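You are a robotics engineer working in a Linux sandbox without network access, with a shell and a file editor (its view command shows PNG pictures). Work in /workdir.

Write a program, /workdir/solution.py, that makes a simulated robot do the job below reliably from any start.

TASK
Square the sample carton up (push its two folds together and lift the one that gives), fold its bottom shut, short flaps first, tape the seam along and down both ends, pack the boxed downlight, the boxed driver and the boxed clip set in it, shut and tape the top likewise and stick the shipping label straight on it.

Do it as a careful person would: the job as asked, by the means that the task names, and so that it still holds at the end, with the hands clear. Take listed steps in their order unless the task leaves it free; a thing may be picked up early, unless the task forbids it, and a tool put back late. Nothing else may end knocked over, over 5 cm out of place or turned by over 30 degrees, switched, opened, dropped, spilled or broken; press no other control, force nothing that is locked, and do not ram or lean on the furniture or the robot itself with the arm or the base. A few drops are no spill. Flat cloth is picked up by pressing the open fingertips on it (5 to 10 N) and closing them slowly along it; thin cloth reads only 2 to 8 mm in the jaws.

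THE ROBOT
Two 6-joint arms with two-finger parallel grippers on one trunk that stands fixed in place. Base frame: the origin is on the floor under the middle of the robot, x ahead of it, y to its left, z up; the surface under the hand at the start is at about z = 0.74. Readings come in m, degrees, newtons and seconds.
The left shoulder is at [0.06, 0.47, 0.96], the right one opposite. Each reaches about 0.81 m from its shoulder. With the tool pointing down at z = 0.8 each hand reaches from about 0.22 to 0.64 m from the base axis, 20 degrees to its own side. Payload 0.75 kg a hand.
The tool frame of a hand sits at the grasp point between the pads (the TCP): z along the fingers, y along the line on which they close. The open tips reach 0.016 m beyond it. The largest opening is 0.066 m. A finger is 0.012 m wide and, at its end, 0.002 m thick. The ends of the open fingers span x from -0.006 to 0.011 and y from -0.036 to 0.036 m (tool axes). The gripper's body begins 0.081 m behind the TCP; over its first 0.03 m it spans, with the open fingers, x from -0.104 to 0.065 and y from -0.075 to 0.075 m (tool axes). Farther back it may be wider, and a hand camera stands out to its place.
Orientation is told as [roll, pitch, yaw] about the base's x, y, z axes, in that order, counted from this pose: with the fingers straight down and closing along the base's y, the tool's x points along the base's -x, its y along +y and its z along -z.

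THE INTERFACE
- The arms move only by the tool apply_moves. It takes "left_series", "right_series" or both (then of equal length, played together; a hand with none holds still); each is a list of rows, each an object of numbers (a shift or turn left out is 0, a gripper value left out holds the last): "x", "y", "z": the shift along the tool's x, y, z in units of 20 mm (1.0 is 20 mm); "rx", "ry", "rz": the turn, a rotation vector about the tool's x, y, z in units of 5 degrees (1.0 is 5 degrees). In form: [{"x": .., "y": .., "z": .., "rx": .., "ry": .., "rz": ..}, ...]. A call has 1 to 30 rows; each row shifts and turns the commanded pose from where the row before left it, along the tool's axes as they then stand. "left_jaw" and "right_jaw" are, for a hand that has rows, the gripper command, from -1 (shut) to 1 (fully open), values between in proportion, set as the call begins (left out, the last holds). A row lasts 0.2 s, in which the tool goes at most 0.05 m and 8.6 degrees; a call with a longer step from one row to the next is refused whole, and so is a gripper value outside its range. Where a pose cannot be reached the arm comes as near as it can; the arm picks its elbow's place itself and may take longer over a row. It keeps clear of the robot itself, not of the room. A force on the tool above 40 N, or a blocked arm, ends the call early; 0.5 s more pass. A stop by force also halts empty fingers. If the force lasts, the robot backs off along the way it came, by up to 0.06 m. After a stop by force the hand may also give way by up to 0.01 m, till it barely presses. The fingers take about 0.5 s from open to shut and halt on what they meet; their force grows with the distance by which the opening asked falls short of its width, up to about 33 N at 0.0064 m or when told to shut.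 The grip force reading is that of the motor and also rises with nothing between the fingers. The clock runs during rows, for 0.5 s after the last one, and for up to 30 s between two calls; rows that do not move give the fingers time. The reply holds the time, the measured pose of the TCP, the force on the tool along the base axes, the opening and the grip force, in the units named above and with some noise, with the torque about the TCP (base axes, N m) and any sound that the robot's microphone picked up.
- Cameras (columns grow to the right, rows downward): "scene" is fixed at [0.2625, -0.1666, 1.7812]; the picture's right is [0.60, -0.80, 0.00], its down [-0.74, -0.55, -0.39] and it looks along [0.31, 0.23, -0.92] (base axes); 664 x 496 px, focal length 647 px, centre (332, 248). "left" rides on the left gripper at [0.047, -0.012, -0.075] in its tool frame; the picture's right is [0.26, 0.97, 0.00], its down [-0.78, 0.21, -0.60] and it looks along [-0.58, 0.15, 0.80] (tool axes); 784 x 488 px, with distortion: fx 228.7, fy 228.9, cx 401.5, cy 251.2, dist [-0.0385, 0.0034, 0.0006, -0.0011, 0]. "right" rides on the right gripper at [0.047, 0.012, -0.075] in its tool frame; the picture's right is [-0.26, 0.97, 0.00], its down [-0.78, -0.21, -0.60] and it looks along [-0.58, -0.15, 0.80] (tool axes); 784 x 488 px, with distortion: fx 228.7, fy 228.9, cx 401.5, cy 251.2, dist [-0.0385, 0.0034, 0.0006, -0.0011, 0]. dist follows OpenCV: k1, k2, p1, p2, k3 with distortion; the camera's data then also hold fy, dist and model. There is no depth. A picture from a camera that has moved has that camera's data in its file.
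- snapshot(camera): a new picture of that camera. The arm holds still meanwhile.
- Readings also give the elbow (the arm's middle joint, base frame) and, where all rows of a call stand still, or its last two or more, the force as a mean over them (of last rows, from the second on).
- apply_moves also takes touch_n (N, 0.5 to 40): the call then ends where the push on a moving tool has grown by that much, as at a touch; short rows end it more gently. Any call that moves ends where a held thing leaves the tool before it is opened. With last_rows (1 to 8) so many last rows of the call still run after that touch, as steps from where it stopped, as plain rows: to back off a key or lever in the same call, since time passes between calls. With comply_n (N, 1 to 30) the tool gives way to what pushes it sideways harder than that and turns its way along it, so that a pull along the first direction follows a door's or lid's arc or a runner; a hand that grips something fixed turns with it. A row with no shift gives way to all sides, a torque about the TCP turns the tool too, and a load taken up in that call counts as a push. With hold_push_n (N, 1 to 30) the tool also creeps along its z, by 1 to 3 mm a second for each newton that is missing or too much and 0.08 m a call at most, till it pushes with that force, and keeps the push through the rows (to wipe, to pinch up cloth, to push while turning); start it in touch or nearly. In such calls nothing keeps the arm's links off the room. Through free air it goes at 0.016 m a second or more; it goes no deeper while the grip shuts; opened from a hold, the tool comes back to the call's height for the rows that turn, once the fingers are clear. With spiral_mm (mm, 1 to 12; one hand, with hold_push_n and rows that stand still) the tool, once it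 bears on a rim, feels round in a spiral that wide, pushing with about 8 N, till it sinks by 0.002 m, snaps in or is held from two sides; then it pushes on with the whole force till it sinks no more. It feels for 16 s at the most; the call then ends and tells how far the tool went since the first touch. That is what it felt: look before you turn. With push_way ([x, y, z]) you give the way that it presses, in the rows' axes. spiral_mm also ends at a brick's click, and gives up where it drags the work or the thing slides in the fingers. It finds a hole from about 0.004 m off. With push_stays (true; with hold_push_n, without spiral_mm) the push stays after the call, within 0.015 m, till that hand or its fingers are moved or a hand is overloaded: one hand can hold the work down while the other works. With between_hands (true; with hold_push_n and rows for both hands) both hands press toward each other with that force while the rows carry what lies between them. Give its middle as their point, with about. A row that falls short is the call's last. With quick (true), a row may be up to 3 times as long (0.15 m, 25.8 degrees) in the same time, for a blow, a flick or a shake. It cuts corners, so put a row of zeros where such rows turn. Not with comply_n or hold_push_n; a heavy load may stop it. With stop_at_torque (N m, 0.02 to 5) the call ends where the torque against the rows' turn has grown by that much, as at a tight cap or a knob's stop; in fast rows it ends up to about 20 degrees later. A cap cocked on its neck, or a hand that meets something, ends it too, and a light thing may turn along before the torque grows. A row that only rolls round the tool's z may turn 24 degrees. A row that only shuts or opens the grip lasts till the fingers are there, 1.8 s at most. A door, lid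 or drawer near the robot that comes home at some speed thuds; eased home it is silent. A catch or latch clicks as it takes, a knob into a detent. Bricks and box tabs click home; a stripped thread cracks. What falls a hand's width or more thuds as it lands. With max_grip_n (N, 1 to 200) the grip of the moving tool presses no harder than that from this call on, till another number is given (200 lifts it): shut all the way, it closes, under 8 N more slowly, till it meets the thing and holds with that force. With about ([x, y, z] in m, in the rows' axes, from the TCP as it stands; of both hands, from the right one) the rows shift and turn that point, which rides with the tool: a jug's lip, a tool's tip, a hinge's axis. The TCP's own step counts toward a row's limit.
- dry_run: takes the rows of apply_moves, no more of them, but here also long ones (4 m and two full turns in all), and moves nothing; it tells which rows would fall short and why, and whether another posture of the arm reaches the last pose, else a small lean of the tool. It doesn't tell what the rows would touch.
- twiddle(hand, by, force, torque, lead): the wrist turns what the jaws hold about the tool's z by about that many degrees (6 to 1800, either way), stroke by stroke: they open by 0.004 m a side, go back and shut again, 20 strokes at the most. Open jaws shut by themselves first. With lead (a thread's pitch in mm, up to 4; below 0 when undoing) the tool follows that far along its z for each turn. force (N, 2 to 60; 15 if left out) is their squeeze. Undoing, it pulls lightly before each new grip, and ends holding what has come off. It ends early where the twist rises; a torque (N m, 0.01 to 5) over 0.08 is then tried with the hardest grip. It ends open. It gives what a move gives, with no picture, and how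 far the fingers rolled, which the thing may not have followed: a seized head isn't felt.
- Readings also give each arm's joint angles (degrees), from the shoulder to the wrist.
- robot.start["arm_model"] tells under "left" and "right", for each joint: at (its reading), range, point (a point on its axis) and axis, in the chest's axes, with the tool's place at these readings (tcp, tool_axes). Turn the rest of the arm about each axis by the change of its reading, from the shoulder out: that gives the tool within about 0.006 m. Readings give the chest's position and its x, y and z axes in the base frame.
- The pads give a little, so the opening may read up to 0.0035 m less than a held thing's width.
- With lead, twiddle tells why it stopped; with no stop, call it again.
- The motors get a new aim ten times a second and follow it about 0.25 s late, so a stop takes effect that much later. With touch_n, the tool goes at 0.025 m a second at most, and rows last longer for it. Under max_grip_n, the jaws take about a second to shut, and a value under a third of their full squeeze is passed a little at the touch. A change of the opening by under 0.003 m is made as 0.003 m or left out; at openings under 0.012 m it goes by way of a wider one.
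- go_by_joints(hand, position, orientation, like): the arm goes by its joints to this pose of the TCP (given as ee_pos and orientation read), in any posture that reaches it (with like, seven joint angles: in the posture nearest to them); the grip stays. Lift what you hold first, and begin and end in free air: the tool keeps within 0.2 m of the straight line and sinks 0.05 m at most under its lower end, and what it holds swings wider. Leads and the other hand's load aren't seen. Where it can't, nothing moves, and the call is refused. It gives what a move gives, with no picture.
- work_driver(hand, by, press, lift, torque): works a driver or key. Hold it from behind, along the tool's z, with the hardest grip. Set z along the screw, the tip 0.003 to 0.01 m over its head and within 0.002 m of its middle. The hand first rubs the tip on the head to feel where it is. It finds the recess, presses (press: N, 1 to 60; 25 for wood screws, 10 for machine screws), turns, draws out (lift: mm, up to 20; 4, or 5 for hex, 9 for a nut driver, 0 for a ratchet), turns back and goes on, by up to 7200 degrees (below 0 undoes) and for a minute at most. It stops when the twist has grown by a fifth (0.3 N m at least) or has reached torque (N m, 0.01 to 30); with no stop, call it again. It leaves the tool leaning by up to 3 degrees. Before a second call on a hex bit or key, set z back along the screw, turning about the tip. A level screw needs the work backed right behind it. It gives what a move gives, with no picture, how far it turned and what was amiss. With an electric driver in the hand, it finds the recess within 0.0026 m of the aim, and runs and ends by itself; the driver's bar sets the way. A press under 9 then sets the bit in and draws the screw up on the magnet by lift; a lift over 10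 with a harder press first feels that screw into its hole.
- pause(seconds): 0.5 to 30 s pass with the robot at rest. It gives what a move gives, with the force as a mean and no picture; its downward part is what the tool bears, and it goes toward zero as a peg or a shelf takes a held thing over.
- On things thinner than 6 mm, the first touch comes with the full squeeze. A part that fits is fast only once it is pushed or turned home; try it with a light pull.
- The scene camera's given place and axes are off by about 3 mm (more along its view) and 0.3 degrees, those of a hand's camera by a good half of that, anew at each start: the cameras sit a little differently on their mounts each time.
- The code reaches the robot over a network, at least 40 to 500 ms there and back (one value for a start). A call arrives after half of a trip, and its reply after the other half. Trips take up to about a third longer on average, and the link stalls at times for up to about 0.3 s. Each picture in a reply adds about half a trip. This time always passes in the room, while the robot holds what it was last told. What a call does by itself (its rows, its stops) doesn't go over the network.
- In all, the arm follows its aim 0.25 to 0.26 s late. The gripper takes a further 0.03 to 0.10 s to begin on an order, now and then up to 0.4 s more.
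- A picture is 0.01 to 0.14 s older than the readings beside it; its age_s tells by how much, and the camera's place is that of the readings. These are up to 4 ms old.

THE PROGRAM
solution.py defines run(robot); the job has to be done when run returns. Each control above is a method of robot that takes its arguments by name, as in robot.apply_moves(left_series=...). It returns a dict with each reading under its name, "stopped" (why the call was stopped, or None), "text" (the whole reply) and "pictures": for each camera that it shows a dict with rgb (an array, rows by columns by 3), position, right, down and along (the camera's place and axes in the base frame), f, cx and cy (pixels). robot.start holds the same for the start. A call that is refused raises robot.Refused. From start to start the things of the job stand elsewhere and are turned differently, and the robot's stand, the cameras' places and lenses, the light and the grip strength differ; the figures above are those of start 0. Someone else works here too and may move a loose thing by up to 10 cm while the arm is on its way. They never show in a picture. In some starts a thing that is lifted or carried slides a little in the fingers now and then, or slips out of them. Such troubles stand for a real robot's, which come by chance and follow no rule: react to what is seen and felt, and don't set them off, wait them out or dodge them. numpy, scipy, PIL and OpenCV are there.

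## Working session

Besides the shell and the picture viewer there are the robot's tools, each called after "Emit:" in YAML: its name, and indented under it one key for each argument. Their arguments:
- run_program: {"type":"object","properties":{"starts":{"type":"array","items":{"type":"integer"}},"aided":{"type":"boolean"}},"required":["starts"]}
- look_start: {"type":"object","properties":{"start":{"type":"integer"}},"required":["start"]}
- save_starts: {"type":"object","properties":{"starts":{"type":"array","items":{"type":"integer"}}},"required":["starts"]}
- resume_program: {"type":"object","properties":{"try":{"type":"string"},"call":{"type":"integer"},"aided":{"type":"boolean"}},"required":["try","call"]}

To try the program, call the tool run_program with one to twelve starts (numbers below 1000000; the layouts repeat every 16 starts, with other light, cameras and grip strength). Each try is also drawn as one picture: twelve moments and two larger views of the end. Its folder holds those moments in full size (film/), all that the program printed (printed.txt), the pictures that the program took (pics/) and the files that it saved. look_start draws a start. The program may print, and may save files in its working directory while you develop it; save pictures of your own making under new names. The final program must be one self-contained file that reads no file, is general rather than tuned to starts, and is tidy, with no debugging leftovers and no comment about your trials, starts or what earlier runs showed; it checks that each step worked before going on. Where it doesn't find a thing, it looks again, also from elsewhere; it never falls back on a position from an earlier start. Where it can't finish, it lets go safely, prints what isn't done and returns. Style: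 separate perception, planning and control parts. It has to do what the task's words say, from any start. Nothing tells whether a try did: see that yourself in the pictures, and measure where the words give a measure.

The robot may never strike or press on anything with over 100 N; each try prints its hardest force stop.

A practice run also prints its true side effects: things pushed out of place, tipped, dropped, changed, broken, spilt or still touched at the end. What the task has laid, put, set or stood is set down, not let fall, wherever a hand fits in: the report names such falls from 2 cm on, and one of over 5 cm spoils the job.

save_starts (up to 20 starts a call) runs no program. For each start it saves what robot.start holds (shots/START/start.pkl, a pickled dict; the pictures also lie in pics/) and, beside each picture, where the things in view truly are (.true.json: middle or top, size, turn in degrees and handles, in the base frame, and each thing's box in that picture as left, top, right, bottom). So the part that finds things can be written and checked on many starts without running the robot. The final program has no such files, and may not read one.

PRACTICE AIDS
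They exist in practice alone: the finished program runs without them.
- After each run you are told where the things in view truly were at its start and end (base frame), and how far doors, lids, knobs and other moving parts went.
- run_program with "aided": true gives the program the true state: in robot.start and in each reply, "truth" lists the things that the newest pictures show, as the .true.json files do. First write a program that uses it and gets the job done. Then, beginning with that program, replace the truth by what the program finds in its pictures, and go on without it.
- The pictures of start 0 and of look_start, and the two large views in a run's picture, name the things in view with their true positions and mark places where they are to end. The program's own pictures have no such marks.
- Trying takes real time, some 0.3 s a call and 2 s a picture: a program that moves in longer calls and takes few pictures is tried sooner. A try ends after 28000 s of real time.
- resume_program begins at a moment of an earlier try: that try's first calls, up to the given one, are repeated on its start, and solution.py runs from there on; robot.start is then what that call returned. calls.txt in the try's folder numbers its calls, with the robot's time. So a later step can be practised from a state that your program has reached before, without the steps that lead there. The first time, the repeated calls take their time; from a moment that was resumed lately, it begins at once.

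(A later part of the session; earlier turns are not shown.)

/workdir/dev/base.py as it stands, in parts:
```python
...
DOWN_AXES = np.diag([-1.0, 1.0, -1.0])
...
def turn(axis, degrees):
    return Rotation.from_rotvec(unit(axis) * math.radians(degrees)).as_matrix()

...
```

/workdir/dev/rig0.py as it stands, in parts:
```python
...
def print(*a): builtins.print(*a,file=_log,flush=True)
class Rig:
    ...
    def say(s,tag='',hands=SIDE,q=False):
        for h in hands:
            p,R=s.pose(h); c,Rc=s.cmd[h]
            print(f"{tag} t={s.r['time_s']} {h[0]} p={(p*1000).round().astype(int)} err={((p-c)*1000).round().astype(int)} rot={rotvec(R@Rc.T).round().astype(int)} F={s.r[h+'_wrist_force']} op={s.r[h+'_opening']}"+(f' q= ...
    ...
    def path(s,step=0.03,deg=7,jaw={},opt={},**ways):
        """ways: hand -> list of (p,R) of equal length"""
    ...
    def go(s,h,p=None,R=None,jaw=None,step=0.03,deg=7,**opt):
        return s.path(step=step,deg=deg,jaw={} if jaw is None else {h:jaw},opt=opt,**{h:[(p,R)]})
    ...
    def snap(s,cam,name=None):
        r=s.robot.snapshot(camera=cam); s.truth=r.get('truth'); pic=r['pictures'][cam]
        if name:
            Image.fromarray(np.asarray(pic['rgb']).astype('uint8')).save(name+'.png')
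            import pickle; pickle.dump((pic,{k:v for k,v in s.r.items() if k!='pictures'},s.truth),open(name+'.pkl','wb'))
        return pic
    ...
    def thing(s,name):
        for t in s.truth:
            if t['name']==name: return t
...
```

View /workdir/start0/pics/000_scene.png

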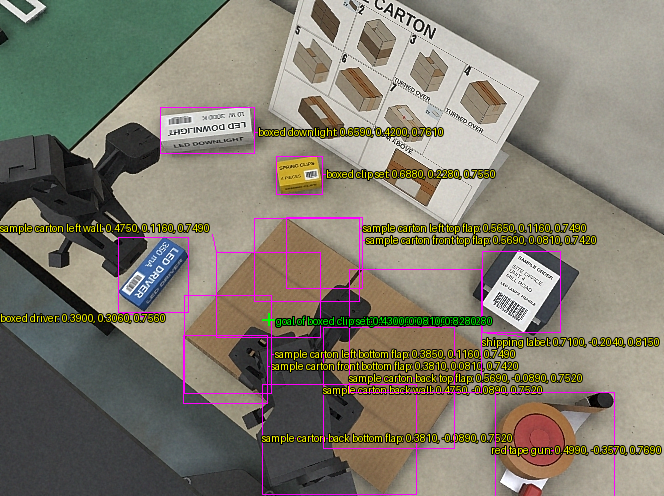

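```bash
cd /workdir; python3 -c "
import json
d=json.load(open('shots/11/pics/000_scene.true.json'))
for t in (d if isinstance(d,list) else d.get('things',d)): print(t)
"; ls pics runs; cat dev/out.sh; cat dev/cam.py; cat runs/007_start11/calls.txt | head -40; cat runs/007_start11/log.txt
```

```text
{'name': 'sample carton', 'centre': [0.378, 0.009, 0.742], 'size': [0.24, 0.101, 0.004], 'yaw': -102.0, 'tilt': 0, 'foot_top_z': [0.74, 0.743]}
{'name': 'boxed downlight', 'centre': [0.495, 0.324, 0.761], 'size': [0.165, 0.055, 0.042], 'yaw': -60.0, 'tilt': 0, 'foot_top_z': [0.74, 0.782], 'box': [133, 281, 202, 378]}
{'name': 'sample carton inside', 'top': [0.334, 0.018, 0.828], 'size': [0.228, 0.158], 'yaw': -102.0}
{'name': 'boxed driver', 'centre': [0.305, 0.422, 0.756], 'size': [0.12, 0.046, 0.032], 'yaw': 6.0, 'tilt': 0, 'foot_top_z': [0.74, 0.772], 'box': [143, 419, 174, 469]}
{'name': 'boxed clip set', 'centre': [0.321, 0.292, 0.755], 'size': [0.075, 0.05, 0.03], 'yaw': -37.0, 'tilt': 0, 'foot_top_z': [0.74, 0.77], 'box': [226, 385, 263, 432]}
{'name': 'shipping label', 'centre': [0.66, -0.255, 0.815], 'size': [0.076, 0.114, 0.0], 'yaw': -91.0, 'tilt': 0, 'foot_top_z': [0.814, 0.816], 'box': [380, 46, 449, 113]}
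{'name': 'sample carton back wall', 'centre': [0.343, -0.158, 0.752], 'moves': 'turns', 'axis': [-0.98, 0.21, 0.0], 'pivot': [0.318, -0.275, 0.75], 'now': 178.0, 'shut_open': [90.0, 0.0], 'box': [388, 213, 538, 309]}
{'name': 'sample carton back bottom flap', 'centre': [0.251, -0.138, 0.752], 'handles': [[0.209, -0.169, 0.752]], 'moves': 'turns', 'axis': [-0.21, -0.98, 0.0], 'pivot': [0.293, -0.147, 0.752], 'now': 0.0, 'shut_open': [90.0, 0.0], 'box': [412, 264, 557, 355]}
{'name': 'sample carton left wall', 'centre': [0.385, 0.043, 0.749], 'moves': 'turns', 'axis': [-0.98, 0.21, 0.0], 'pivot': [0.367, -0.04, 0.75], 'now': 2.0, 'shut_open': [90.0, 0.0], 'box': [297, 257, 409, 340]}
{'name': 'sample carton back top flap', 'centre': [0.434, -0.177, 0.752], 'handles': [[0.468, -0.184, 0.752]], 'moves': 'turns', 'axis': [0.21, 0.98, 0.0], 'pivot': [0.392, -0.168, 0.752], 'now': 0.0, 'shut_open': [90.0, 0.0], 'box': [373, 190, 511, 254]}
{'name': 'sample carton front bottom flap', 'centre': [0.286, 0.028, 0.742], 'handles': [[0.26, 0.073, 0.742]], 'moves': 'turns', 'axis': [0.21, 0.98, 0.0], 'pivot': [0.328, 0.019, 0.742], 'now': 0.0, 'shut_open': [90.0, 0.0], 'box': [324, 309, 464, 390]}
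{'name': 'sample carton left bottom flap', 'centre': [0.297, 0.062, 0.749], 'handles': [[0.257, 0.042, 0.75]], 'moves': 'turns', 'axis': [-0.21, -0.98, 0.03], 'pivot': [0.339, 0.053, 0.749], 'now': 0.0, 'shut_open': [90.0, 0.0], 'box': [317, 307, 426, 387]}
{'name': 'sample carton front top flap', 'centre': [0.469, -0.011, 0.742], 'handles': [[0.503, -0.018, 0.742]], 'moves': 'turns', 'axis': [-0.21, -0.98, 0.0], 'pivot': [0.427, -0.002, 0.742], 'now': 0.0, 'shut_open': [90.0, 0.0], 'box': [284, 213, 390, 283]}
{'name': 'sample carton left top flap', 'centre': [0.473, 0.024, 0.749], 'handles': [[0.507, 0.017, 0.749]], 'moves': 'turns', 'axis': [0.21, 0.98, -0.03], 'pivot': [0.431, 0.033, 0.749], 'now': 0.0, 'shut_open': [90.0, 0.0], 'box': [284, 214, 388, 288]}
{'name': 'leaflet', 'centre': [0.727, 0.136, 0.873], 'size': [0.42, 0.193, 0.265], 'yaw': -86.0, 'tilt': 0, 'foot_top_z': [0.74, 1.005], 'box': [35, 0, 335, 273]}
{'name': 'red tape gun', 'centre': [0.428, -0.428, 0.769], 'size': [0.307, 0.125, 0.058], 'yaw': -16.0, 'tilt': 0, 'foot_top_z': [0.74, 0.798], 'handles': [[0.334, -0.419, 0.769]], 'box': [515, 60, 605, 221]}
pics:
all0.png
all1.png
m.png

runs:
002_start0
003_start0
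004_start9
005_start9
006_start9
007_start11
008_start11
009_start11
010_start11
011_start11
#!/bin/bash
d=$(ls -d /workdir/runs/${1:-}* | tail -1); echo $d; cut -c1-${2:-230} $d/log.txt
import numpy as np, cv2
def project(pic,P):
    P=np.atleast_2d(np.asarray(P,float))-np.array(pic['position'])
    x,y,z=P@np.array(pic['right']),P@np.array(pic['down']),P@np.array(pic['along'])
    x=x/z;y=y/z
    if 'dist' in pic:
        k1,k2,p1,p2,k3=pic['dist']; r=x*x+y*y; s=1+k1*r+k2*r*r+k3*r**3
        x,y=x*s+2*p1*x*y+p2*(r+2*x*x),y*s+p1*(r+2*y*y)+2*p2*x*y
    return np.stack([pic['f']*x+pic['cx'],pic.get('fy',pic['f'])*y+pic['cy']],1)
def rays(pic,uv):
    uv=np.atleast_2d(np.asarray(uv,float))
    K=np.array([[pic['f'],0,pic['cx']],[0,pic.get('fy',pic['f']),pic['cy']],[0,0,1]])
    n=cv2.undistortPointsIter(uv.reshape(-1,1,2),K,np.array(pic.get('dist',[0]*5),float),None,None,(cv2.TERM_CRITERIA_COUNT,20,0)).reshape(-1,2) if hasattr(cv2,'undistortPointsIter') else cv2.undistortPoints(uv.reshape(-1,1,2),K,np.array(pic.get('dist',[0]*5),float)).reshape(-1,2)
    return n[:,:1]*np.array(pic['right'])+n[:,1:]*np.array(pic['down'])+np.array(pic['along'])
def on_plane(pic,uv,z):
    d=rays(pic,uv); c=np.array(pic['position']); return c+d*((z-c[2])/d[:,2:])
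def ortho(pic,origin,ex,ey,xr,yr,res=0.001):
    xs=np.arange(xr[0],xr[1],res); ys=np.arange(yr[1],yr[0],-res); gx,gy=np.meshgrid(xs,ys)
    uv=project(pic,np.array(origin)+gx.reshape(-1,1)*ex+gy.reshape(-1,1)*ey).astype('float32').reshape(*gx.shape,2)
    return cv2.remap(np.asarray(pic['rgb']),uv[...,0],uv[...,1],cv2.INTER_CUBIC)
def grid(im,xr,yr,res,step=0.02):
    im=np.ascontiguousarray(im)
    for x in np.arange(np.ceil(xr[0]/step)*step,xr[1],step):
        u=int(round((x-xr[0])/res)); im[::3,min(u,im.shape[1]-1)]=(0,255,255); cv2.putText(im,'%d'%round(x*1000),(u+1,10),0,0.35,(255,0,0))
    for y in np.arange(np.ceil(yr[0]/step)*step,yr[1],step):
        v=int(round((yr[1]-y)/res)); im[min(v,im.shape[0]-1),::3]=(0,255,255); cv2.putText(im,'%d'%round(y*1000),(1,v-1),0,0.35,(255,0,0))
    return im
1 3.2 s apply_moves
2 5.9 s apply_moves
3 8.4 s apply_moves
4 9.3 s apply_moves
5 11.1 s apply_moves
6 11.2 s snapshot
7 12.8 s apply_moves
8 12.8 s snapshot
9 14.4 s apply_moves
10 14.5 s snapshot
11 16.1 s apply_moves
12 16.2 s snapshot
13 17.4 s apply_moves
14 17.4 s snapshot
15 19.0 s apply_moves
16 19.0 s snapshot
17 21.0 s apply_moves
18 21.1 s snapshot
19 23.6 s apply_moves
20 23.7 s snapshot
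21 26.9 s apply_moves
22 26.9 s snapshot
23 30.2 s apply_moves
24 30.2 s snapshot
25 32.9 s apply_moves
26 33.0 s snapshot
27 34.9 s apply_moves
28 35.0 s snapshot
29 45.8 s pause
30 45.8 s snapshot
a t=3.2 l p=[409 146 786] err=[ 1 -3  6] rot=[0 0 0] F=[0.2, -0.6, 1.7] op=0.0 
a t=3.2 r p=[ 315 -295  784] err=[3 6 5] rot=[ 1 -1  0] F=[1.0, 0.9, 0.8] op=0.0 
STOPPED stopped in row 11 (left hand): the force on the tool changed by as much as was asked; the 
touch t=5.9 l p=[409 146 756] err=[0 0 0] rot=[0 0 0] F=[1.0, -1.7, 1.6] op=0.0 
STOPPED stopped in row 9 (right hand): the force on the tool changed by as much as was asked; the 
touch t=8.4 r p=[ 314 -296  758] err=[0 0 0] rot=[0 0 0] F=[-0.4, -0.1, 1.3] op=0.0 
[0.00119528 0.13771115 0.00141113] [ 0.00061606 -0.30483721  0.00432961]
b t=9.3 l p=[408 147 756] err=[ 2  3 -3] rot=[0 0 0] F=[2.3, -0.7, -1.1] op=0.0 
b t=9.3 r p=[ 311 -297  758] err=[-3 -1 -4] rot=[0 1 0] F=[-1.0, -1.2, -3.1] op=0.0 
[0.00090015 0.13798824 0.00140438] [-0.002376   -0.30688846  0.0046729 ]
d0.012 t=11.1 l p=[405 136 760] err=[0 3 2] rot=[0 0 0] F=[-4.4, 3.8, 2.1] op=0.0 
d0.012 t=11.1 r p=[ 314 -286  761] err=[-2 -2 -1] rot=[0 0 0] F=[-1.9, -1.1, 0.3] op=0.0 
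  T d12 bb=0 bt=0 bw=178 fb=0 ft=0 lb=0 lt=0 lw=2 ~in[0.334, 0.018, 0.828] yaw -102.0
[-0.0001818   0.12606374  0.0050112 ] [-0.00155105 -0.294927    0.00709434]
d0.018 t=12.8 l p=[404 132 760] err=[1 5 2] rot=[0 0 0] F=[-4.2, 4.3, 1.5] op=0.0 
d0.018 t=12.8 r p=[ 317 -279  763] err=[0 0 1] rot=[0 0 0] F=[-1.5, -1.9, 1.8] op=0.0 
  T d18 bb=0 bt=0 bw=178 fb=0 ft=0 lb=0 lt=0 lw=2 ~in[0.334, 0.018, 0.828] yaw -102.0
[0.00026079 0.12199549 0.00510438] [ 1.84824508e-04 -2.87269085e-01  9.01665421e-03]
d0.024 t=14.4 l p=[406 130 759] err=[4 9 2] rot=[0 0 1] F=[-4.1, 6.7, 3.2] op=0.0 
d0.024 t=14.4 r p=[ 318 -277  762] err=[ 0 -5  0] rot=[0 0 0] F=[-2.7, -6.3, 2.6] op=0.0 
  T d24 bb=0 bt=0 bw=178 fb=0 ft=0 lb=0 lt=0 lw=2 ~in[0.335, 0.017, 0.828] yaw -102.0
[0.00160814 0.12100332 0.00439098] [ 0.00066625 -0.28560947  0.00788342]
d0.030 t=16.1 l p=[408 130 759] err=[ 7 14  2] rot=[1 0 1] F=[-4.1, 11.5, 6.6] op=0.0 
d0.030 t=16.1 r p=[ 319 -277  761] err=[  0 -10  -1] rot=[ 0  0 -1] F=[-7.1, -12.2, 6.6] op=0.0 
  T d30 bb=0 bt=0 bw=178 fb=0 ft=0 lb=0 lt=0 lw=2 ~in[0.337, 0.016, 0.828] yaw -102.0
[0.00432306 0.12086282 0.00436476] [ 0.00193428 -0.28531319  0.00705058]
arc5 t=17.4 l p=[412 131 758] err=[10  8  1] rot=[0 0 1] F=[3.4, 3.0, 6.9] op=0.0 
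arc5 t=17.4 r p=[ 319 -276  761] err=[ 0 -7 -6] rot=[-1  0 -1] F=[-0.3, -5.2, -0.8] op=0.0 
  T s5 bb=0 bt=0 bw=178 fb=0 ft=0 lb=0 lt=0 lw=2 ~in[0.339, 0.017, 0.829] yaw -103.0
arc10 t=19.0 l p=[412 132 758] err=[10  9  1] rot=[1 0 1] F=[3.7, 4.1, 6.2] op=0.0 
arc10 t=19.0 r p=[ 321 -276  775] err=[ 2 -8 -6] rot=[-1  0 -1] F=[2.2, -7.0, -2.8] op=0.0 
  T s10 bb=0 bt=0 bw=178 fb=0 ft=0 lb=0 lt=0 lw=2 ~in[0.341, 0.021, 0.832] yaw -103.0
arc20 t=21.0 l p=[415 137 758] err=[12 13  1] rot=[ 1 -1  1] F=[4.3, 7.4, 4.5] op=0.0 
arc20 t=21.0 r p=[ 324 -271  801] err=[  3 -10  -7] rot=[-1  0 -1] F=[1.0, -9.4, -3.0] op=0.0 
  T s20 bb=0 bt=0 bw=178 fb=0 ft=0 lb=0 lt=0 lw=2 ~in[0.345, 0.031, 0.84] yaw -102.0
arc35 t=23.6 l p=[421 146 757] err=[18 20  1] rot=[ 1 -1  2] F=[0.8, 11.8, 2.8] op=0.0 
arc35 t=23.6 r p=[ 325 -260  832] err=[  0 -18 -12] rot=[-2  1 -2] F=[-2.9, -15.2, -1.6] op=0.0 
  T s35 bb=0 bt=0 bw=178 fb=0 ft=0 lb=0 lt=0 lw=2 ~in[0.352, 0.046, 0.848] yaw -103.0
arc55 t=26.9 l p=[417 142 755] err=[14 14  1] rot=[ 1 -1  2] F=[-0.1, 4.2, 0.3] op=0.0 
arc55 t=26.9 r p=[ 333 -209  875] err=[-1 -8 -7] rot=[-1  0  0] F=[-1.1, -1.7, -1.5] op=0.0 
  T s55 bb=0 bt=0 bw=125 fb=0 ft=0 lb=0 lt=0 lw=55 rb=-0 ~in[0.339, 0.018, 0.829] yaw -102.0
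arc75 t=30.2 l p=[409 131 756] err=[5 2 3] rot=[ 0 -1  1] F=[0.9, 2.1, -1.0] op=0.0 
arc75 t=30.2 r p=[ 343 -156  903] err=[-1 -6 -2] rot=[-1  0  0] F=[-2.9, -4.5, 1.2] op=0.0 
  T s75 bb=0 bt=0 bw=109 ft=0 lb=0 lt=0 lw=71 rb=-0 rt=-0 rw=71 ~in[0.338, 0.018, 0.844] yaw -101.0
arc90 t=32.9 l p=[409 132 755] err=[5 3 2] rot=[ 0 -1  1] F=[1.1, 2.3, 0.9] op=0.0 
arc90 t=32.9 r p=[ 354 -113  908] err=[ 0 -5 -2] rot=[0 0 0] F=[-2.5, -3.1, 1.5] op=0.0 
  T s90 bb=0 bt=0 bw=122 ft=0 lb=0 lt=0 lw=58 rb=-0 rt=-0 rw=58 ~in[0.345, 0.056, 0.875] yaw -102.0
  T rel bb=0 bt=0 bw=138 ft=0 lb=0 lt=0 lw=42 rb=-0 rt=-0 rw=42 ~in[0.34, 0.04, 0.862] yaw -102.0
  T rel2 bb=0 bt=0 bw=138 ft=0 lb=0 lt=0 lw=42 rb=-0 rt=-0 rw=42 ~in[0.34, 0.04, 0.862] yaw -102.0
```

```bash
cd /workdir; ls runs/007_start11 runs/007_start11/film runs/006_start9; python3 - <<'E'
import pickle,sys,numpy as np,cv2
sys.path.insert(0,'dev')
from PIL import Image
import glob,json
# find the clearest leaflet view
for s in range(16):
    p=pickle.load(open(f'shots/{s}/start.pkl','rb'))
    pic=p['pictures']['scene']
    t=[t for t in json.load(open(f'shots/{s}/pics/000_scene.true.json')) if t['name']=='leaflet']
    print(s,np.round(pic['position'],2),round(pic['f']),pic['rgb'].shape,t[0].get('box') if t else None)
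E
```

```text
runs/006_start9:
calls.txt
closed.pkl
closed.png
film
film.png
log.txt
pics
printed.txt
solution.py
xb.pkl
xb.png
xc.pkl
xc.png
xo.pkl
xo.png
yc.pkl
yc.png

runs/007_start11:
calls.txt
d12.pkl
d12.png
d18.pkl
d18.png
d24.pkl
d24.png
d30.pkl
d30.png
film
film.png
log.txt
pics
printed.txt
rel.pkl
rel.png
rel2.pkl
rel2.png
s10.pkl
s10.png
s20.pkl
s20.png
s35.pkl
s35.png
s5.pkl
s5.png
s55.pkl
s55.png
s75.pkl
s75.png
s90.pkl
s90.png
solution.py

runs/007_start11/film:
00_0s.png
01_11s.png
02_11s.png
03_15s.png
04_16s.png
05_19s.png
06_21s.png
07_27s.png
08_30s.png
09_35s.png
10_46s.png
11_46s.pngTraceback (most recent call last):
  File "<stdin>", line 9, in <module>
TypeError: string indices must be integers, not 'str'
```

```bash
cd /workdir; cat show_true.py; python3 - <<'E'
import pickle,sys,numpy as np,cv2,json
for s in range(16):
    p=pickle.load(open(f'shots/{s}/start.pkl','rb'))
    pic=p['pictures']['scene']
    d=json.load(open(f'shots/{s}/pics/000_scene.true.json'))
    if s==0: print(d.keys())
    t=[t for t in d['things'] if t['name']=='leaflet']
    print(s,np.round(pic['position'],2),round(pic['f']),pic['rgb'].shape,t[0].get('box') if t else None)
E
```

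```text
import json,sys,glob
for s in range(16):
    T={}
    for c in ['scene','left','right']:
        for t in json.load(open(f'shots/{s}/pics/000_{c}.true.json'))['things']:
            T.setdefault(t['name'],t)
    print('---',s)
    for n,t in T.items():
        if 'flap' in n and s>1: continue
        print('  ',n,{k:v for k,v in t.items() if k not in('name','box','moves','tilt')})
dict_keys(['time_s', 'things'])
0 [ 0.26 -0.17  1.78] 647 (496, 664, 3) None
1 [0.23 0.78 1.47] 642 (496, 664, 3) None
2 [0.1  0.44 2.08] 681 (496, 664, 3) [63, 57, 281, 303]
3 [ 0.11 -0.12  1.79] 592 (496, 664, 3) None
4 [-0.06 -0.01  2.05] 681 (496, 664, 3) None
5 [0.07 0.3  1.73] 650 (496, 664, 3) None
6 [0.26 0.18 1.8 ] 554 (496, 664, 3) None
7 [ 0.07 -0.17  1.76] 657 (496, 664, 3) None
8 [0.18 0.21 1.77] 527 (496, 664, 3) None
9 [0.16 0.22 1.79] 638 (496, 664, 3) [27, 0, 327, 250]
10 [0.23 0.75 1.4 ] 544 (496, 664, 3) None
11 [0.19 0.2  1.84] 640 (496, 664, 3) [35, 0, 335, 273]
12 [0.3  0.04 1.83] 575 (496, 664, 3) None
13 [0.08 0.33 2.12] 681 (496, 664, 3) None
14 [-0.02  0.54  2.22] 681 (496, 664, 3) None
15 [0.12 0.23 1.8 ] 669 (496, 664, 3) None
```

View /workdir/runs/007_start11/film.png

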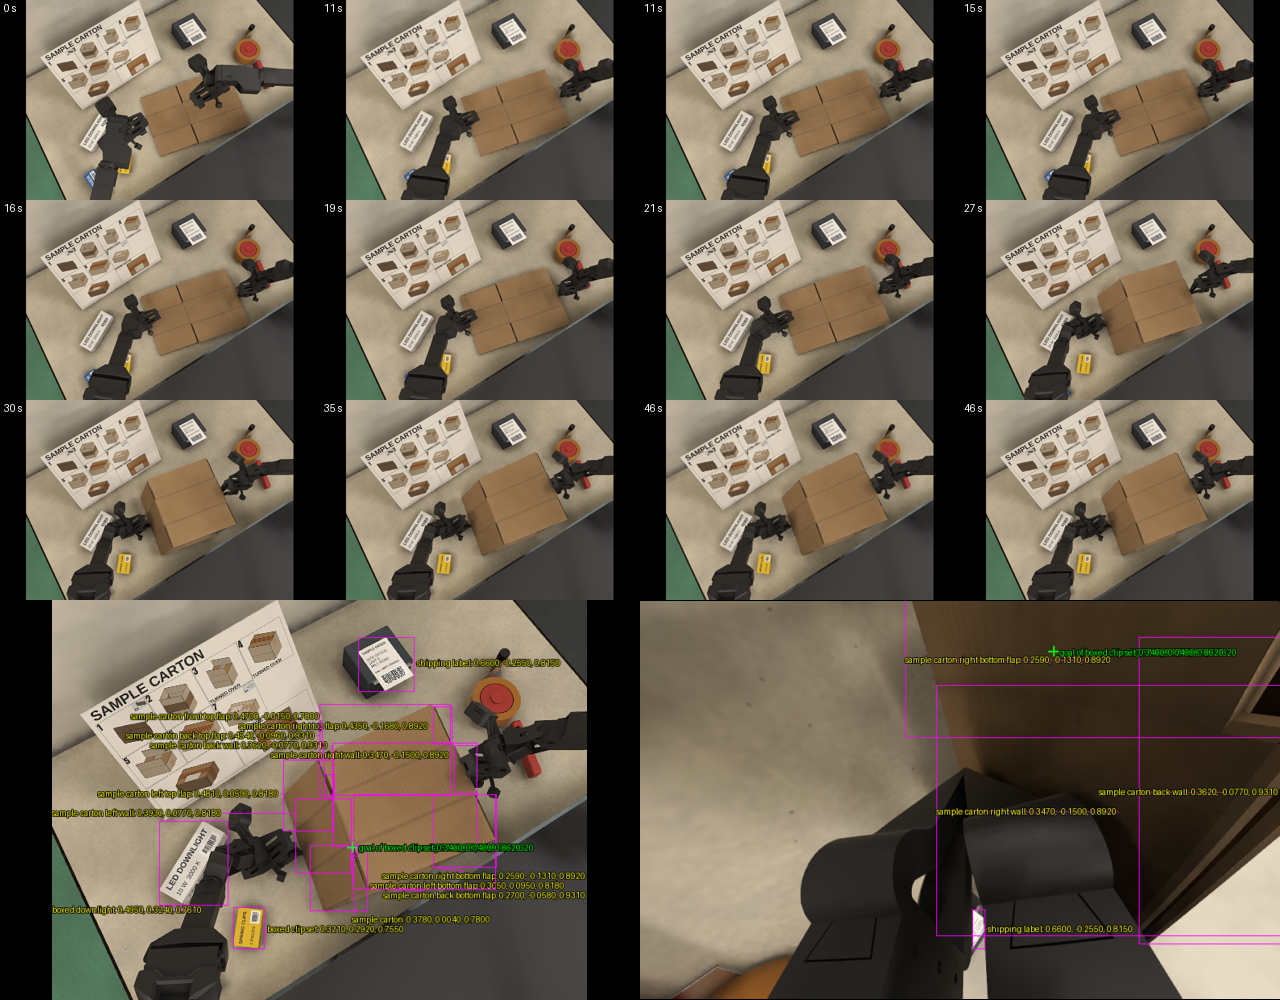

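```bash
cd /workdir; cat > solution.py <<'E'
import sys; sys.path.insert(0,'/workdir/dev')
from rig0 import *
def run(robot):
    g=Rig(robot); D=DOWN_AXES
    t=g.thing('leaflet'); print(t)
    c=np.array(t['centre'])
    # left camera looks at leaflet from near
    for i,(dy,dz) in enumerate(((0.1,0.03),(-0.03,0.03),(0.1,-0.03),(-0.03,-0.03))):
        R=turn(Y,-5)@D
        R=turn(Y,-15)@D
        g.go('left',c+np.array([-0.16,dy,0.05+dz]),R)
        g.say('p',['left'],q=True)
        g.snap('left','leaf%d'%i)
E
```

```text
(no output)
```

Emit:
run_program:
  starts: [11]
  aided: true

```text
start 11: the program ran to its end; ended at 8 s after 8 calls; force stops 0; side effects: none; picture: runs/012_start11/film.png
truly, at the start (base frame, m): sample carton middle [0.378, 0.009, 0.742], turned -102.0 degrees; boxed downlight middle [0.495, 0.324, 0.761], turned -60.0 degrees; sample carton inside top [0.334, 0.018, 0.828], turned -102.0 degrees; boxed driver middle [0.305, 0.422, 0.756], turned 6.0 degrees; boxed clip set middle [0.321, 0.292, 0.755], turned -37.0 degrees; shipping label middle [0.66, -0.255, 0.815], turned -91.0 degrees; sample carton back wall middle [0.343, -0.158, 0.752], turned to 178.0 degrees (shut 90.0, open 0.0); sample carton back bottom flap middle [0.251, -0.138, 0.752], turned to 0.0 degrees (shut 90.0, open 0.0); sample carton left wall middle [0.385, 0.043, 0.749], turned to 2.0 degrees (shut 90.0, open 0.0); sample carton back top flap middle [0.434, -0.177, 0.752], turned to 0.0 degrees (shut 90.0, open 0.0); sample carton front bottom flap middle [0.286, 0.028, 0.742], turned to 0.0 degrees (shut 90.0, open 0.0); sample carton left bottom flap middle [0.297, 0.062, 0.749], turned to 0.0 degrees (shut 90.0, open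 0.0); sample carton front top flap middle [0.469, -0.011, 0.742], turned to 0.0 degrees (shut 90.0, open 0.0); sample carton left top flap middle [0.473, 0.024, 0.749], turned to 0.0 degrees (shut 90.0, open 0.0); leaflet middle [0.727, 0.136, 0.873], turned -86.0 degrees; red tape gun middle [0.428, -0.428, 0.769], turned -16.0 degrees
truly, at the end (base frame, m): boxed downlight middle [0.495, 0.324, 0.761], turned -60.0 degrees; sample carton inside top [0.334, 0.018, 0.828], turned -102.0 degrees; boxed driver middle [0.305, 0.422, 0.756], turned 6.0 degrees; boxed clip set middle [0.321, 0.292, 0.755], turned -37.0 degrees; shipping label middle [0.66, -0.255, 0.815], turned -91.0 degrees; leaflet middle [0.727, 0.136, 0.873], turned -86.0 degrees; sample carton left top flap middle [0.473, 0.024, 0.749], turned to 0.0 degrees (shut 90.0, open 0.0); sample carton front top flap middle [0.469, -0.011, 0.742], turned to 0.0 degrees (shut 90.0, open 0.0); sample carton left wall middle [0.385, 0.043, 0.749], turned to 2.0 degrees (shut 90.0, open 0.0); sample carton back wall middle [0.343, -0.158, 0.752], turned to 178.0 degrees (shut 90.0, open 0.0); sample carton back bottom flap middle [0.251, -0.138, 0.752], turned to 0.0 degrees (shut 90.0, open 0.0); sample carton back top flap middle [0.434, -0.177, 0.752], turned to 0.0 degrees (shut 90.0, open 0.0); sample carton front bottom flap middle [0.286, 0.028, 0.742], turned to 0.0 degrees (shut 90.0, open 0.0); sample carton left bottom flap middle [0.297, 0.062, 0.749], turned to 0.0 degrees (shut 90.0, open 0.0); label feeder middle [0.686, -0.256, 0.777], turned -91.0 degrees; red tape gun middle [0.428, -0.428, 0.769], turned -16.0 degrees
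truly, parts that move: sample carton back wall turns from 90 (shut) to 0 (open) degrees: 178 at the start, 178 to 178 on the way, 178 at the end; sample carton back bottom flap turns from 90 (shut) to 0 (open) degrees: 0 at the start, 0 to 0 on the way, 0 at the end; sample carton left wall turns from 90 (shut) to 0 (open) degrees: 2 at the start, 2 to 2 on the way, 2 at the end; sample carton back top flap turns from 90 (shut) to 0 (open) degrees: 0 at the start, 0 to 0 on the way, 0 at the end; sample carton front bottom flap turns from 90 (shut) to 0 (open) degrees: 0 at the start, 0 to 0 on the way, 0 at the end; sample carton left bottom flap turns from 90 (shut) to 0 (open) degrees: 0 at the start, 0 to 0 on the way, 0 at the end; sample carton front top flap turns from 90 (shut) to 0 (open) degrees: 0 at the start, 0 to 0 on the way, 0 at the end; sample carton left top flap turns from 90 (shut) to 0 (open) degrees: 0 at the start, 0 to 0 on the way, 0 at the end
```

```bash
cd /workdir; cat dev/mont.py; python3 dev/mont.py last 2 1 leaf0 leaf1 leaf2 leaf3
```

```text
import sys,glob,os
from PIL import Image,ImageDraw
# usage: mont.py run cols scale [crop=x0,y0,x1,y1] names...
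run=sorted(glob.glob('/workdir/runs/%s*'%('' if sys.argv[1]=='last' else sys.argv[1])))[-1]
cols=int(sys.argv[2]); sc=float(sys.argv[3]); crop=None; ims=[]
for a in sys.argv[4:]:
    if a.startswith('crop='): crop=None if a=='crop=' else tuple(map(int,a[5:].split(','))); continue
    for f in sorted(glob.glob(f'{run}/{a}.png'),key=os.path.getmtime):
        if f.endswith('film.png') and a!='film': continue
        im=Image.open(f).convert('RGB')
        if crop: im=im.crop(crop)
        im=im.resize((int(im.width*sc),int(im.height*sc)),Image.BICUBIC); ImageDraw.Draw(im).text((3,3),os.path.basename(f)[:-4],fill=(255,255,0)); ims.append(im)
w=max(i.width for i in ims); h=max(i.height for i in ims)
o=Image.new('RGB',(w*min(cols,len(ims)),h*((len(ims)+cols-1)//cols)))
for i,im in enumerate(ims): o.paste(im,((i%cols)*w,(i//cols)*h))
o.save('/workdir/pics/m.png'); print(run,o.size)
/workdir/runs/012_start11 (1568, 976)
```

View /workdir/pics/m.png

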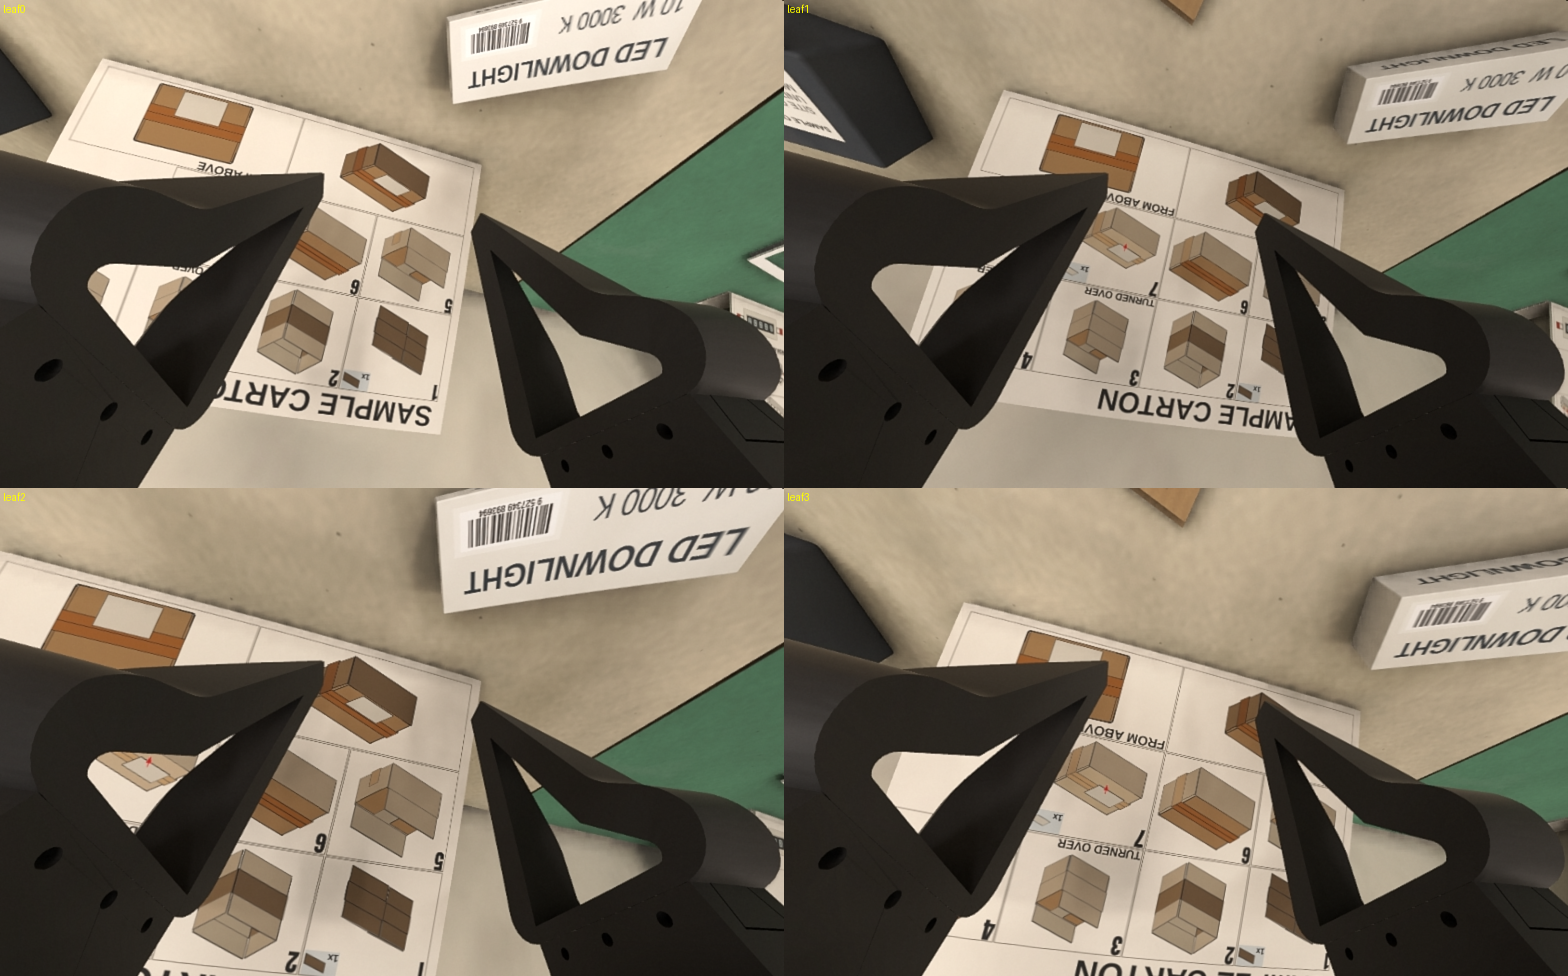

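```bash
cd /workdir; cat > solution.py <<'E'
import sys; sys.path.insert(0,'/workdir/dev')
from rig0 import *
def run(robot):
    g=Rig(robot); D=DOWN_AXES
    t=g.thing('red tape gun'); print(t)
    c=np.array(t['centre']); F=turn(Z,t['yaw'])
    for i,(d,R) in enumerate((((-0.0,0,0.11),D),((0.08,0,0.08),D),((0.14,0.0,0.06),D),((0.14,0.05,0.05),turn(Z,-90)@turn(Y,-15)@D),((0.14,-0.05,0.05),turn(Z,90)@turn(Y,-15)@D),((-0.06,0,0.08),D),((-0.06,0.06,0.06),turn(Z,-90)@turn(Y,-15)@D),((-0.06,-0.06,0.06),turn(Z,90)@turn(Y,-15)@D))):
        g.go('right',c+F@np.array(d)+Z*0.04,F@R)
        g.go('right',c+F@np.array(d),F@R)
        g.say('p',['right'],q=True)
        g.snap('right','gun%d'%i)
        g.go('right',c+F@np.array(d)+Z*0.04,F@R)
E
```

```text
(no output)
```

Emit:
run_program:
  starts: [11]
  aided: true

```text
start 11: the program ran to its end; ended at 45 s after 32 calls; force stops 0; side effects: none; picture: runs/013_start11/film.png
truly, at the start (base frame, m): sample carton middle [0.378, 0.009, 0.742], turned -102.0 degrees; boxed downlight middle [0.495, 0.324, 0.761], turned -60.0 degrees; sample carton inside top [0.334, 0.018, 0.828], turned -102.0 degrees; boxed driver middle [0.305, 0.422, 0.756], turned 6.0 degrees; boxed clip set middle [0.321, 0.292, 0.755], turned -37.0 degrees; shipping label middle [0.66, -0.255, 0.815], turned -91.0 degrees; sample carton back wall middle [0.343, -0.158, 0.752], turned to 178.0 degrees (shut 90.0, open 0.0); sample carton back bottom flap middle [0.251, -0.138, 0.752], turned to 0.0 degrees (shut 90.0, open 0.0); sample carton left wall middle [0.385, 0.043, 0.749], turned to 2.0 degrees (shut 90.0, open 0.0); sample carton back top flap middle [0.434, -0.177, 0.752], turned to 0.0 degrees (shut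 90.0, open 0.0); sample carton front bottom flap middle [0.286, 0.028, 0.742], turned to 0.0 degrees (shut 90.0, open 0.0); sample carton left bottom flap middle [0.297, 0.062, 0.749], turned to 0.0 degrees (shut 90.0, open 0.0); sample carton front top flap middle [0.469, -0.011, 0.742], turned to 0.0 degrees (shut 90.0, open 0.0); sample carton left top flap middle [0.473, 0.024, 0.749], turned to 0.0 degrees (shut 90.0, open 0.0); leaflet middle [0.727, 0.136, 0.873], turned -86.0 degrees; red tape gun middle [0.428, -0.428, 0.769], turned -16.0 degrees
truly, at the end (base frame, m): sample carton middle [0.378, 0.009, 0.742], turned -102.0 degrees; boxed downlight middle [0.495, 0.324, 0.761], turned -60.0 degrees; sample carton inside top [0.334, 0.018, 0.828], turned -102.0 degrees; boxed driver middle [0.305, 0.422, 0.756], turned 6.0 degrees; boxed clip set middle [0.321, 0.292, 0.755], turned -37.0 degrees; shipping label middle [0.66, -0.255, 0.815], turned -91.0 degrees; red tape gun middle [0.428, -0.428, 0.769], turned -16.0 degrees; sample carton right top flap middle [0.423, -0.21, 0.745], turned to -0.0 degrees (shut 90.0, open 0.0); sample carton right wall middle [0.335, -0.192, 0.745], turned to 2.0 degrees (shut 90.0, open 0.0); sample carton left bottom flap middle [0.297, 0.062, 0.749], turned to 0.0 degrees (shut 90.0, open 0.0); sample carton back top flap middle [0.434, -0.177, 0.752], turned to 0.0 degrees (shut 90.0, open 0.0); sample carton left wall middle [0.385, 0.043, 0.749], turned to 2.0 degrees (shut 90.0, open 0.0); sample carton back wall middle [0.343, -0.158, 0.752], turned to 178.0 degrees (shut 90.0, open 0.0); sample carton front bottom flap middle [0.286, 0.028, 0.742], turned to 0.0 degrees (shut 90.0, open 0.0); sample carton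 left top flap middle [0.473, 0.024, 0.749], turned to 0.0 degrees (shut 90.0, open 0.0); sample carton back bottom flap middle [0.251, -0.138, 0.752], turned to 0.0 degrees (shut 90.0, open 0.0)
truly, parts that move: sample carton back wall turns from 90 (shut) to 0 (open) degrees: 178 at the start, 178 to 178 on the way, 178 at the end; sample carton back bottom flap turns from 90 (shut) to 0 (open) degrees: 0 at the start, 0 to 0 on the way, 0 at the end; sample carton left wall turns from 90 (shut) to 0 (open) degrees: 2 at the start, 2 to 2 on the way, 2 at the end; sample carton back top flap turns from 90 (shut) to 0 (open) degrees: 0 at the start, 0 to 0 on the way, 0 at the end; sample carton front bottom flap turns from 90 (shut) to 0 (open) degrees: 0 at the start, 0 to 0 on the way, 0 at the end; sample carton left bottom flap turns from 90 (shut) to 0 (open) degrees: 0 at the start, 0 to 0 on the way, 0 at the end; sample carton front top flap turns from 90 (shut) to 0 (open) degrees: 0 at the start, 0 to 0 on the way, 0 at the end; sample carton left top flap turns from 90 (shut) to 0 (open) degrees: 0 at the start, 0 to 0 on the way, 0 at the end
```

```bash
cd /workdir; dev/out.sh; python3 dev/mont.py last 2 1 'gun*'
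```

```text
/workdir/runs/013_start11
{'name': 'red tape gun', 'centre': [0.428, -0.428, 0.769], 'size': [0.307, 0.125, 0.058], 'yaw': -16.0, 'tilt': 0, 'foot_top_z': [0.74, 0.798], 'handles': [[0.334, -0.419, 0.769]]}
p t=4.2 r p=[ 429 -424  882] err=[1 4 3] rot=[1 0 0] F=[0.3, 0.3, 1.8] op=0.0661 q=[  6  11 111   1  57  22] 
p t=7.6 r p=[ 507 -446  852] err=[2 5 3] rot=[1 0 0] F=[0.5, -0.3, 1.3] op=0.0661 q=[ 3 26 94  1 60 18] 
p t=11.1 r p=[ 564 -461  831] err=[2 5 2] rot=[1 0 0] F=[-0.1, 0.5, 1.4] op=0.0661 q=[ 0 38 77  1 65 16] 
p t=16.5 r p=[ 579 -416  822] err=[2 3 3] rot=[1 0 0] F=[1.7, -0.5, 2.4] op=0.0661 q=[ 10  47  63 -12  76 120] 
p t=24.6 r p=[ 551 -510  819] err=[2 4 0] rot=[1 0 0] F=[0.9, -0.6, 1.3] op=0.0661 q=[-11  37  84  18  60 -95] 
p t=30.1 r p=[ 373 -409  852] err=[2 2 3] rot=[ 1 -1  0] F=[0.9, -0.1, 2.3] op=0.0661 q=[ 10   6 125   1  48  26] 
p t=35.6 r p=[ 390 -352  833] err=[3 2 4] rot=[ 1 -1  0] F=[1.3, 0.1, 2.5] op=0.0661 q=[ 26  19 112 -12  59 139] 
p t=43.7 r p=[ 357 -466  832] err=[3 3 3] rot=[1 0 0] F=[0.6, 1.1, 2.3] op=0.0661 q=[ -10    6  133   24   41 -103] 
/workdir/runs/013_start11 (1568, 1952)
```

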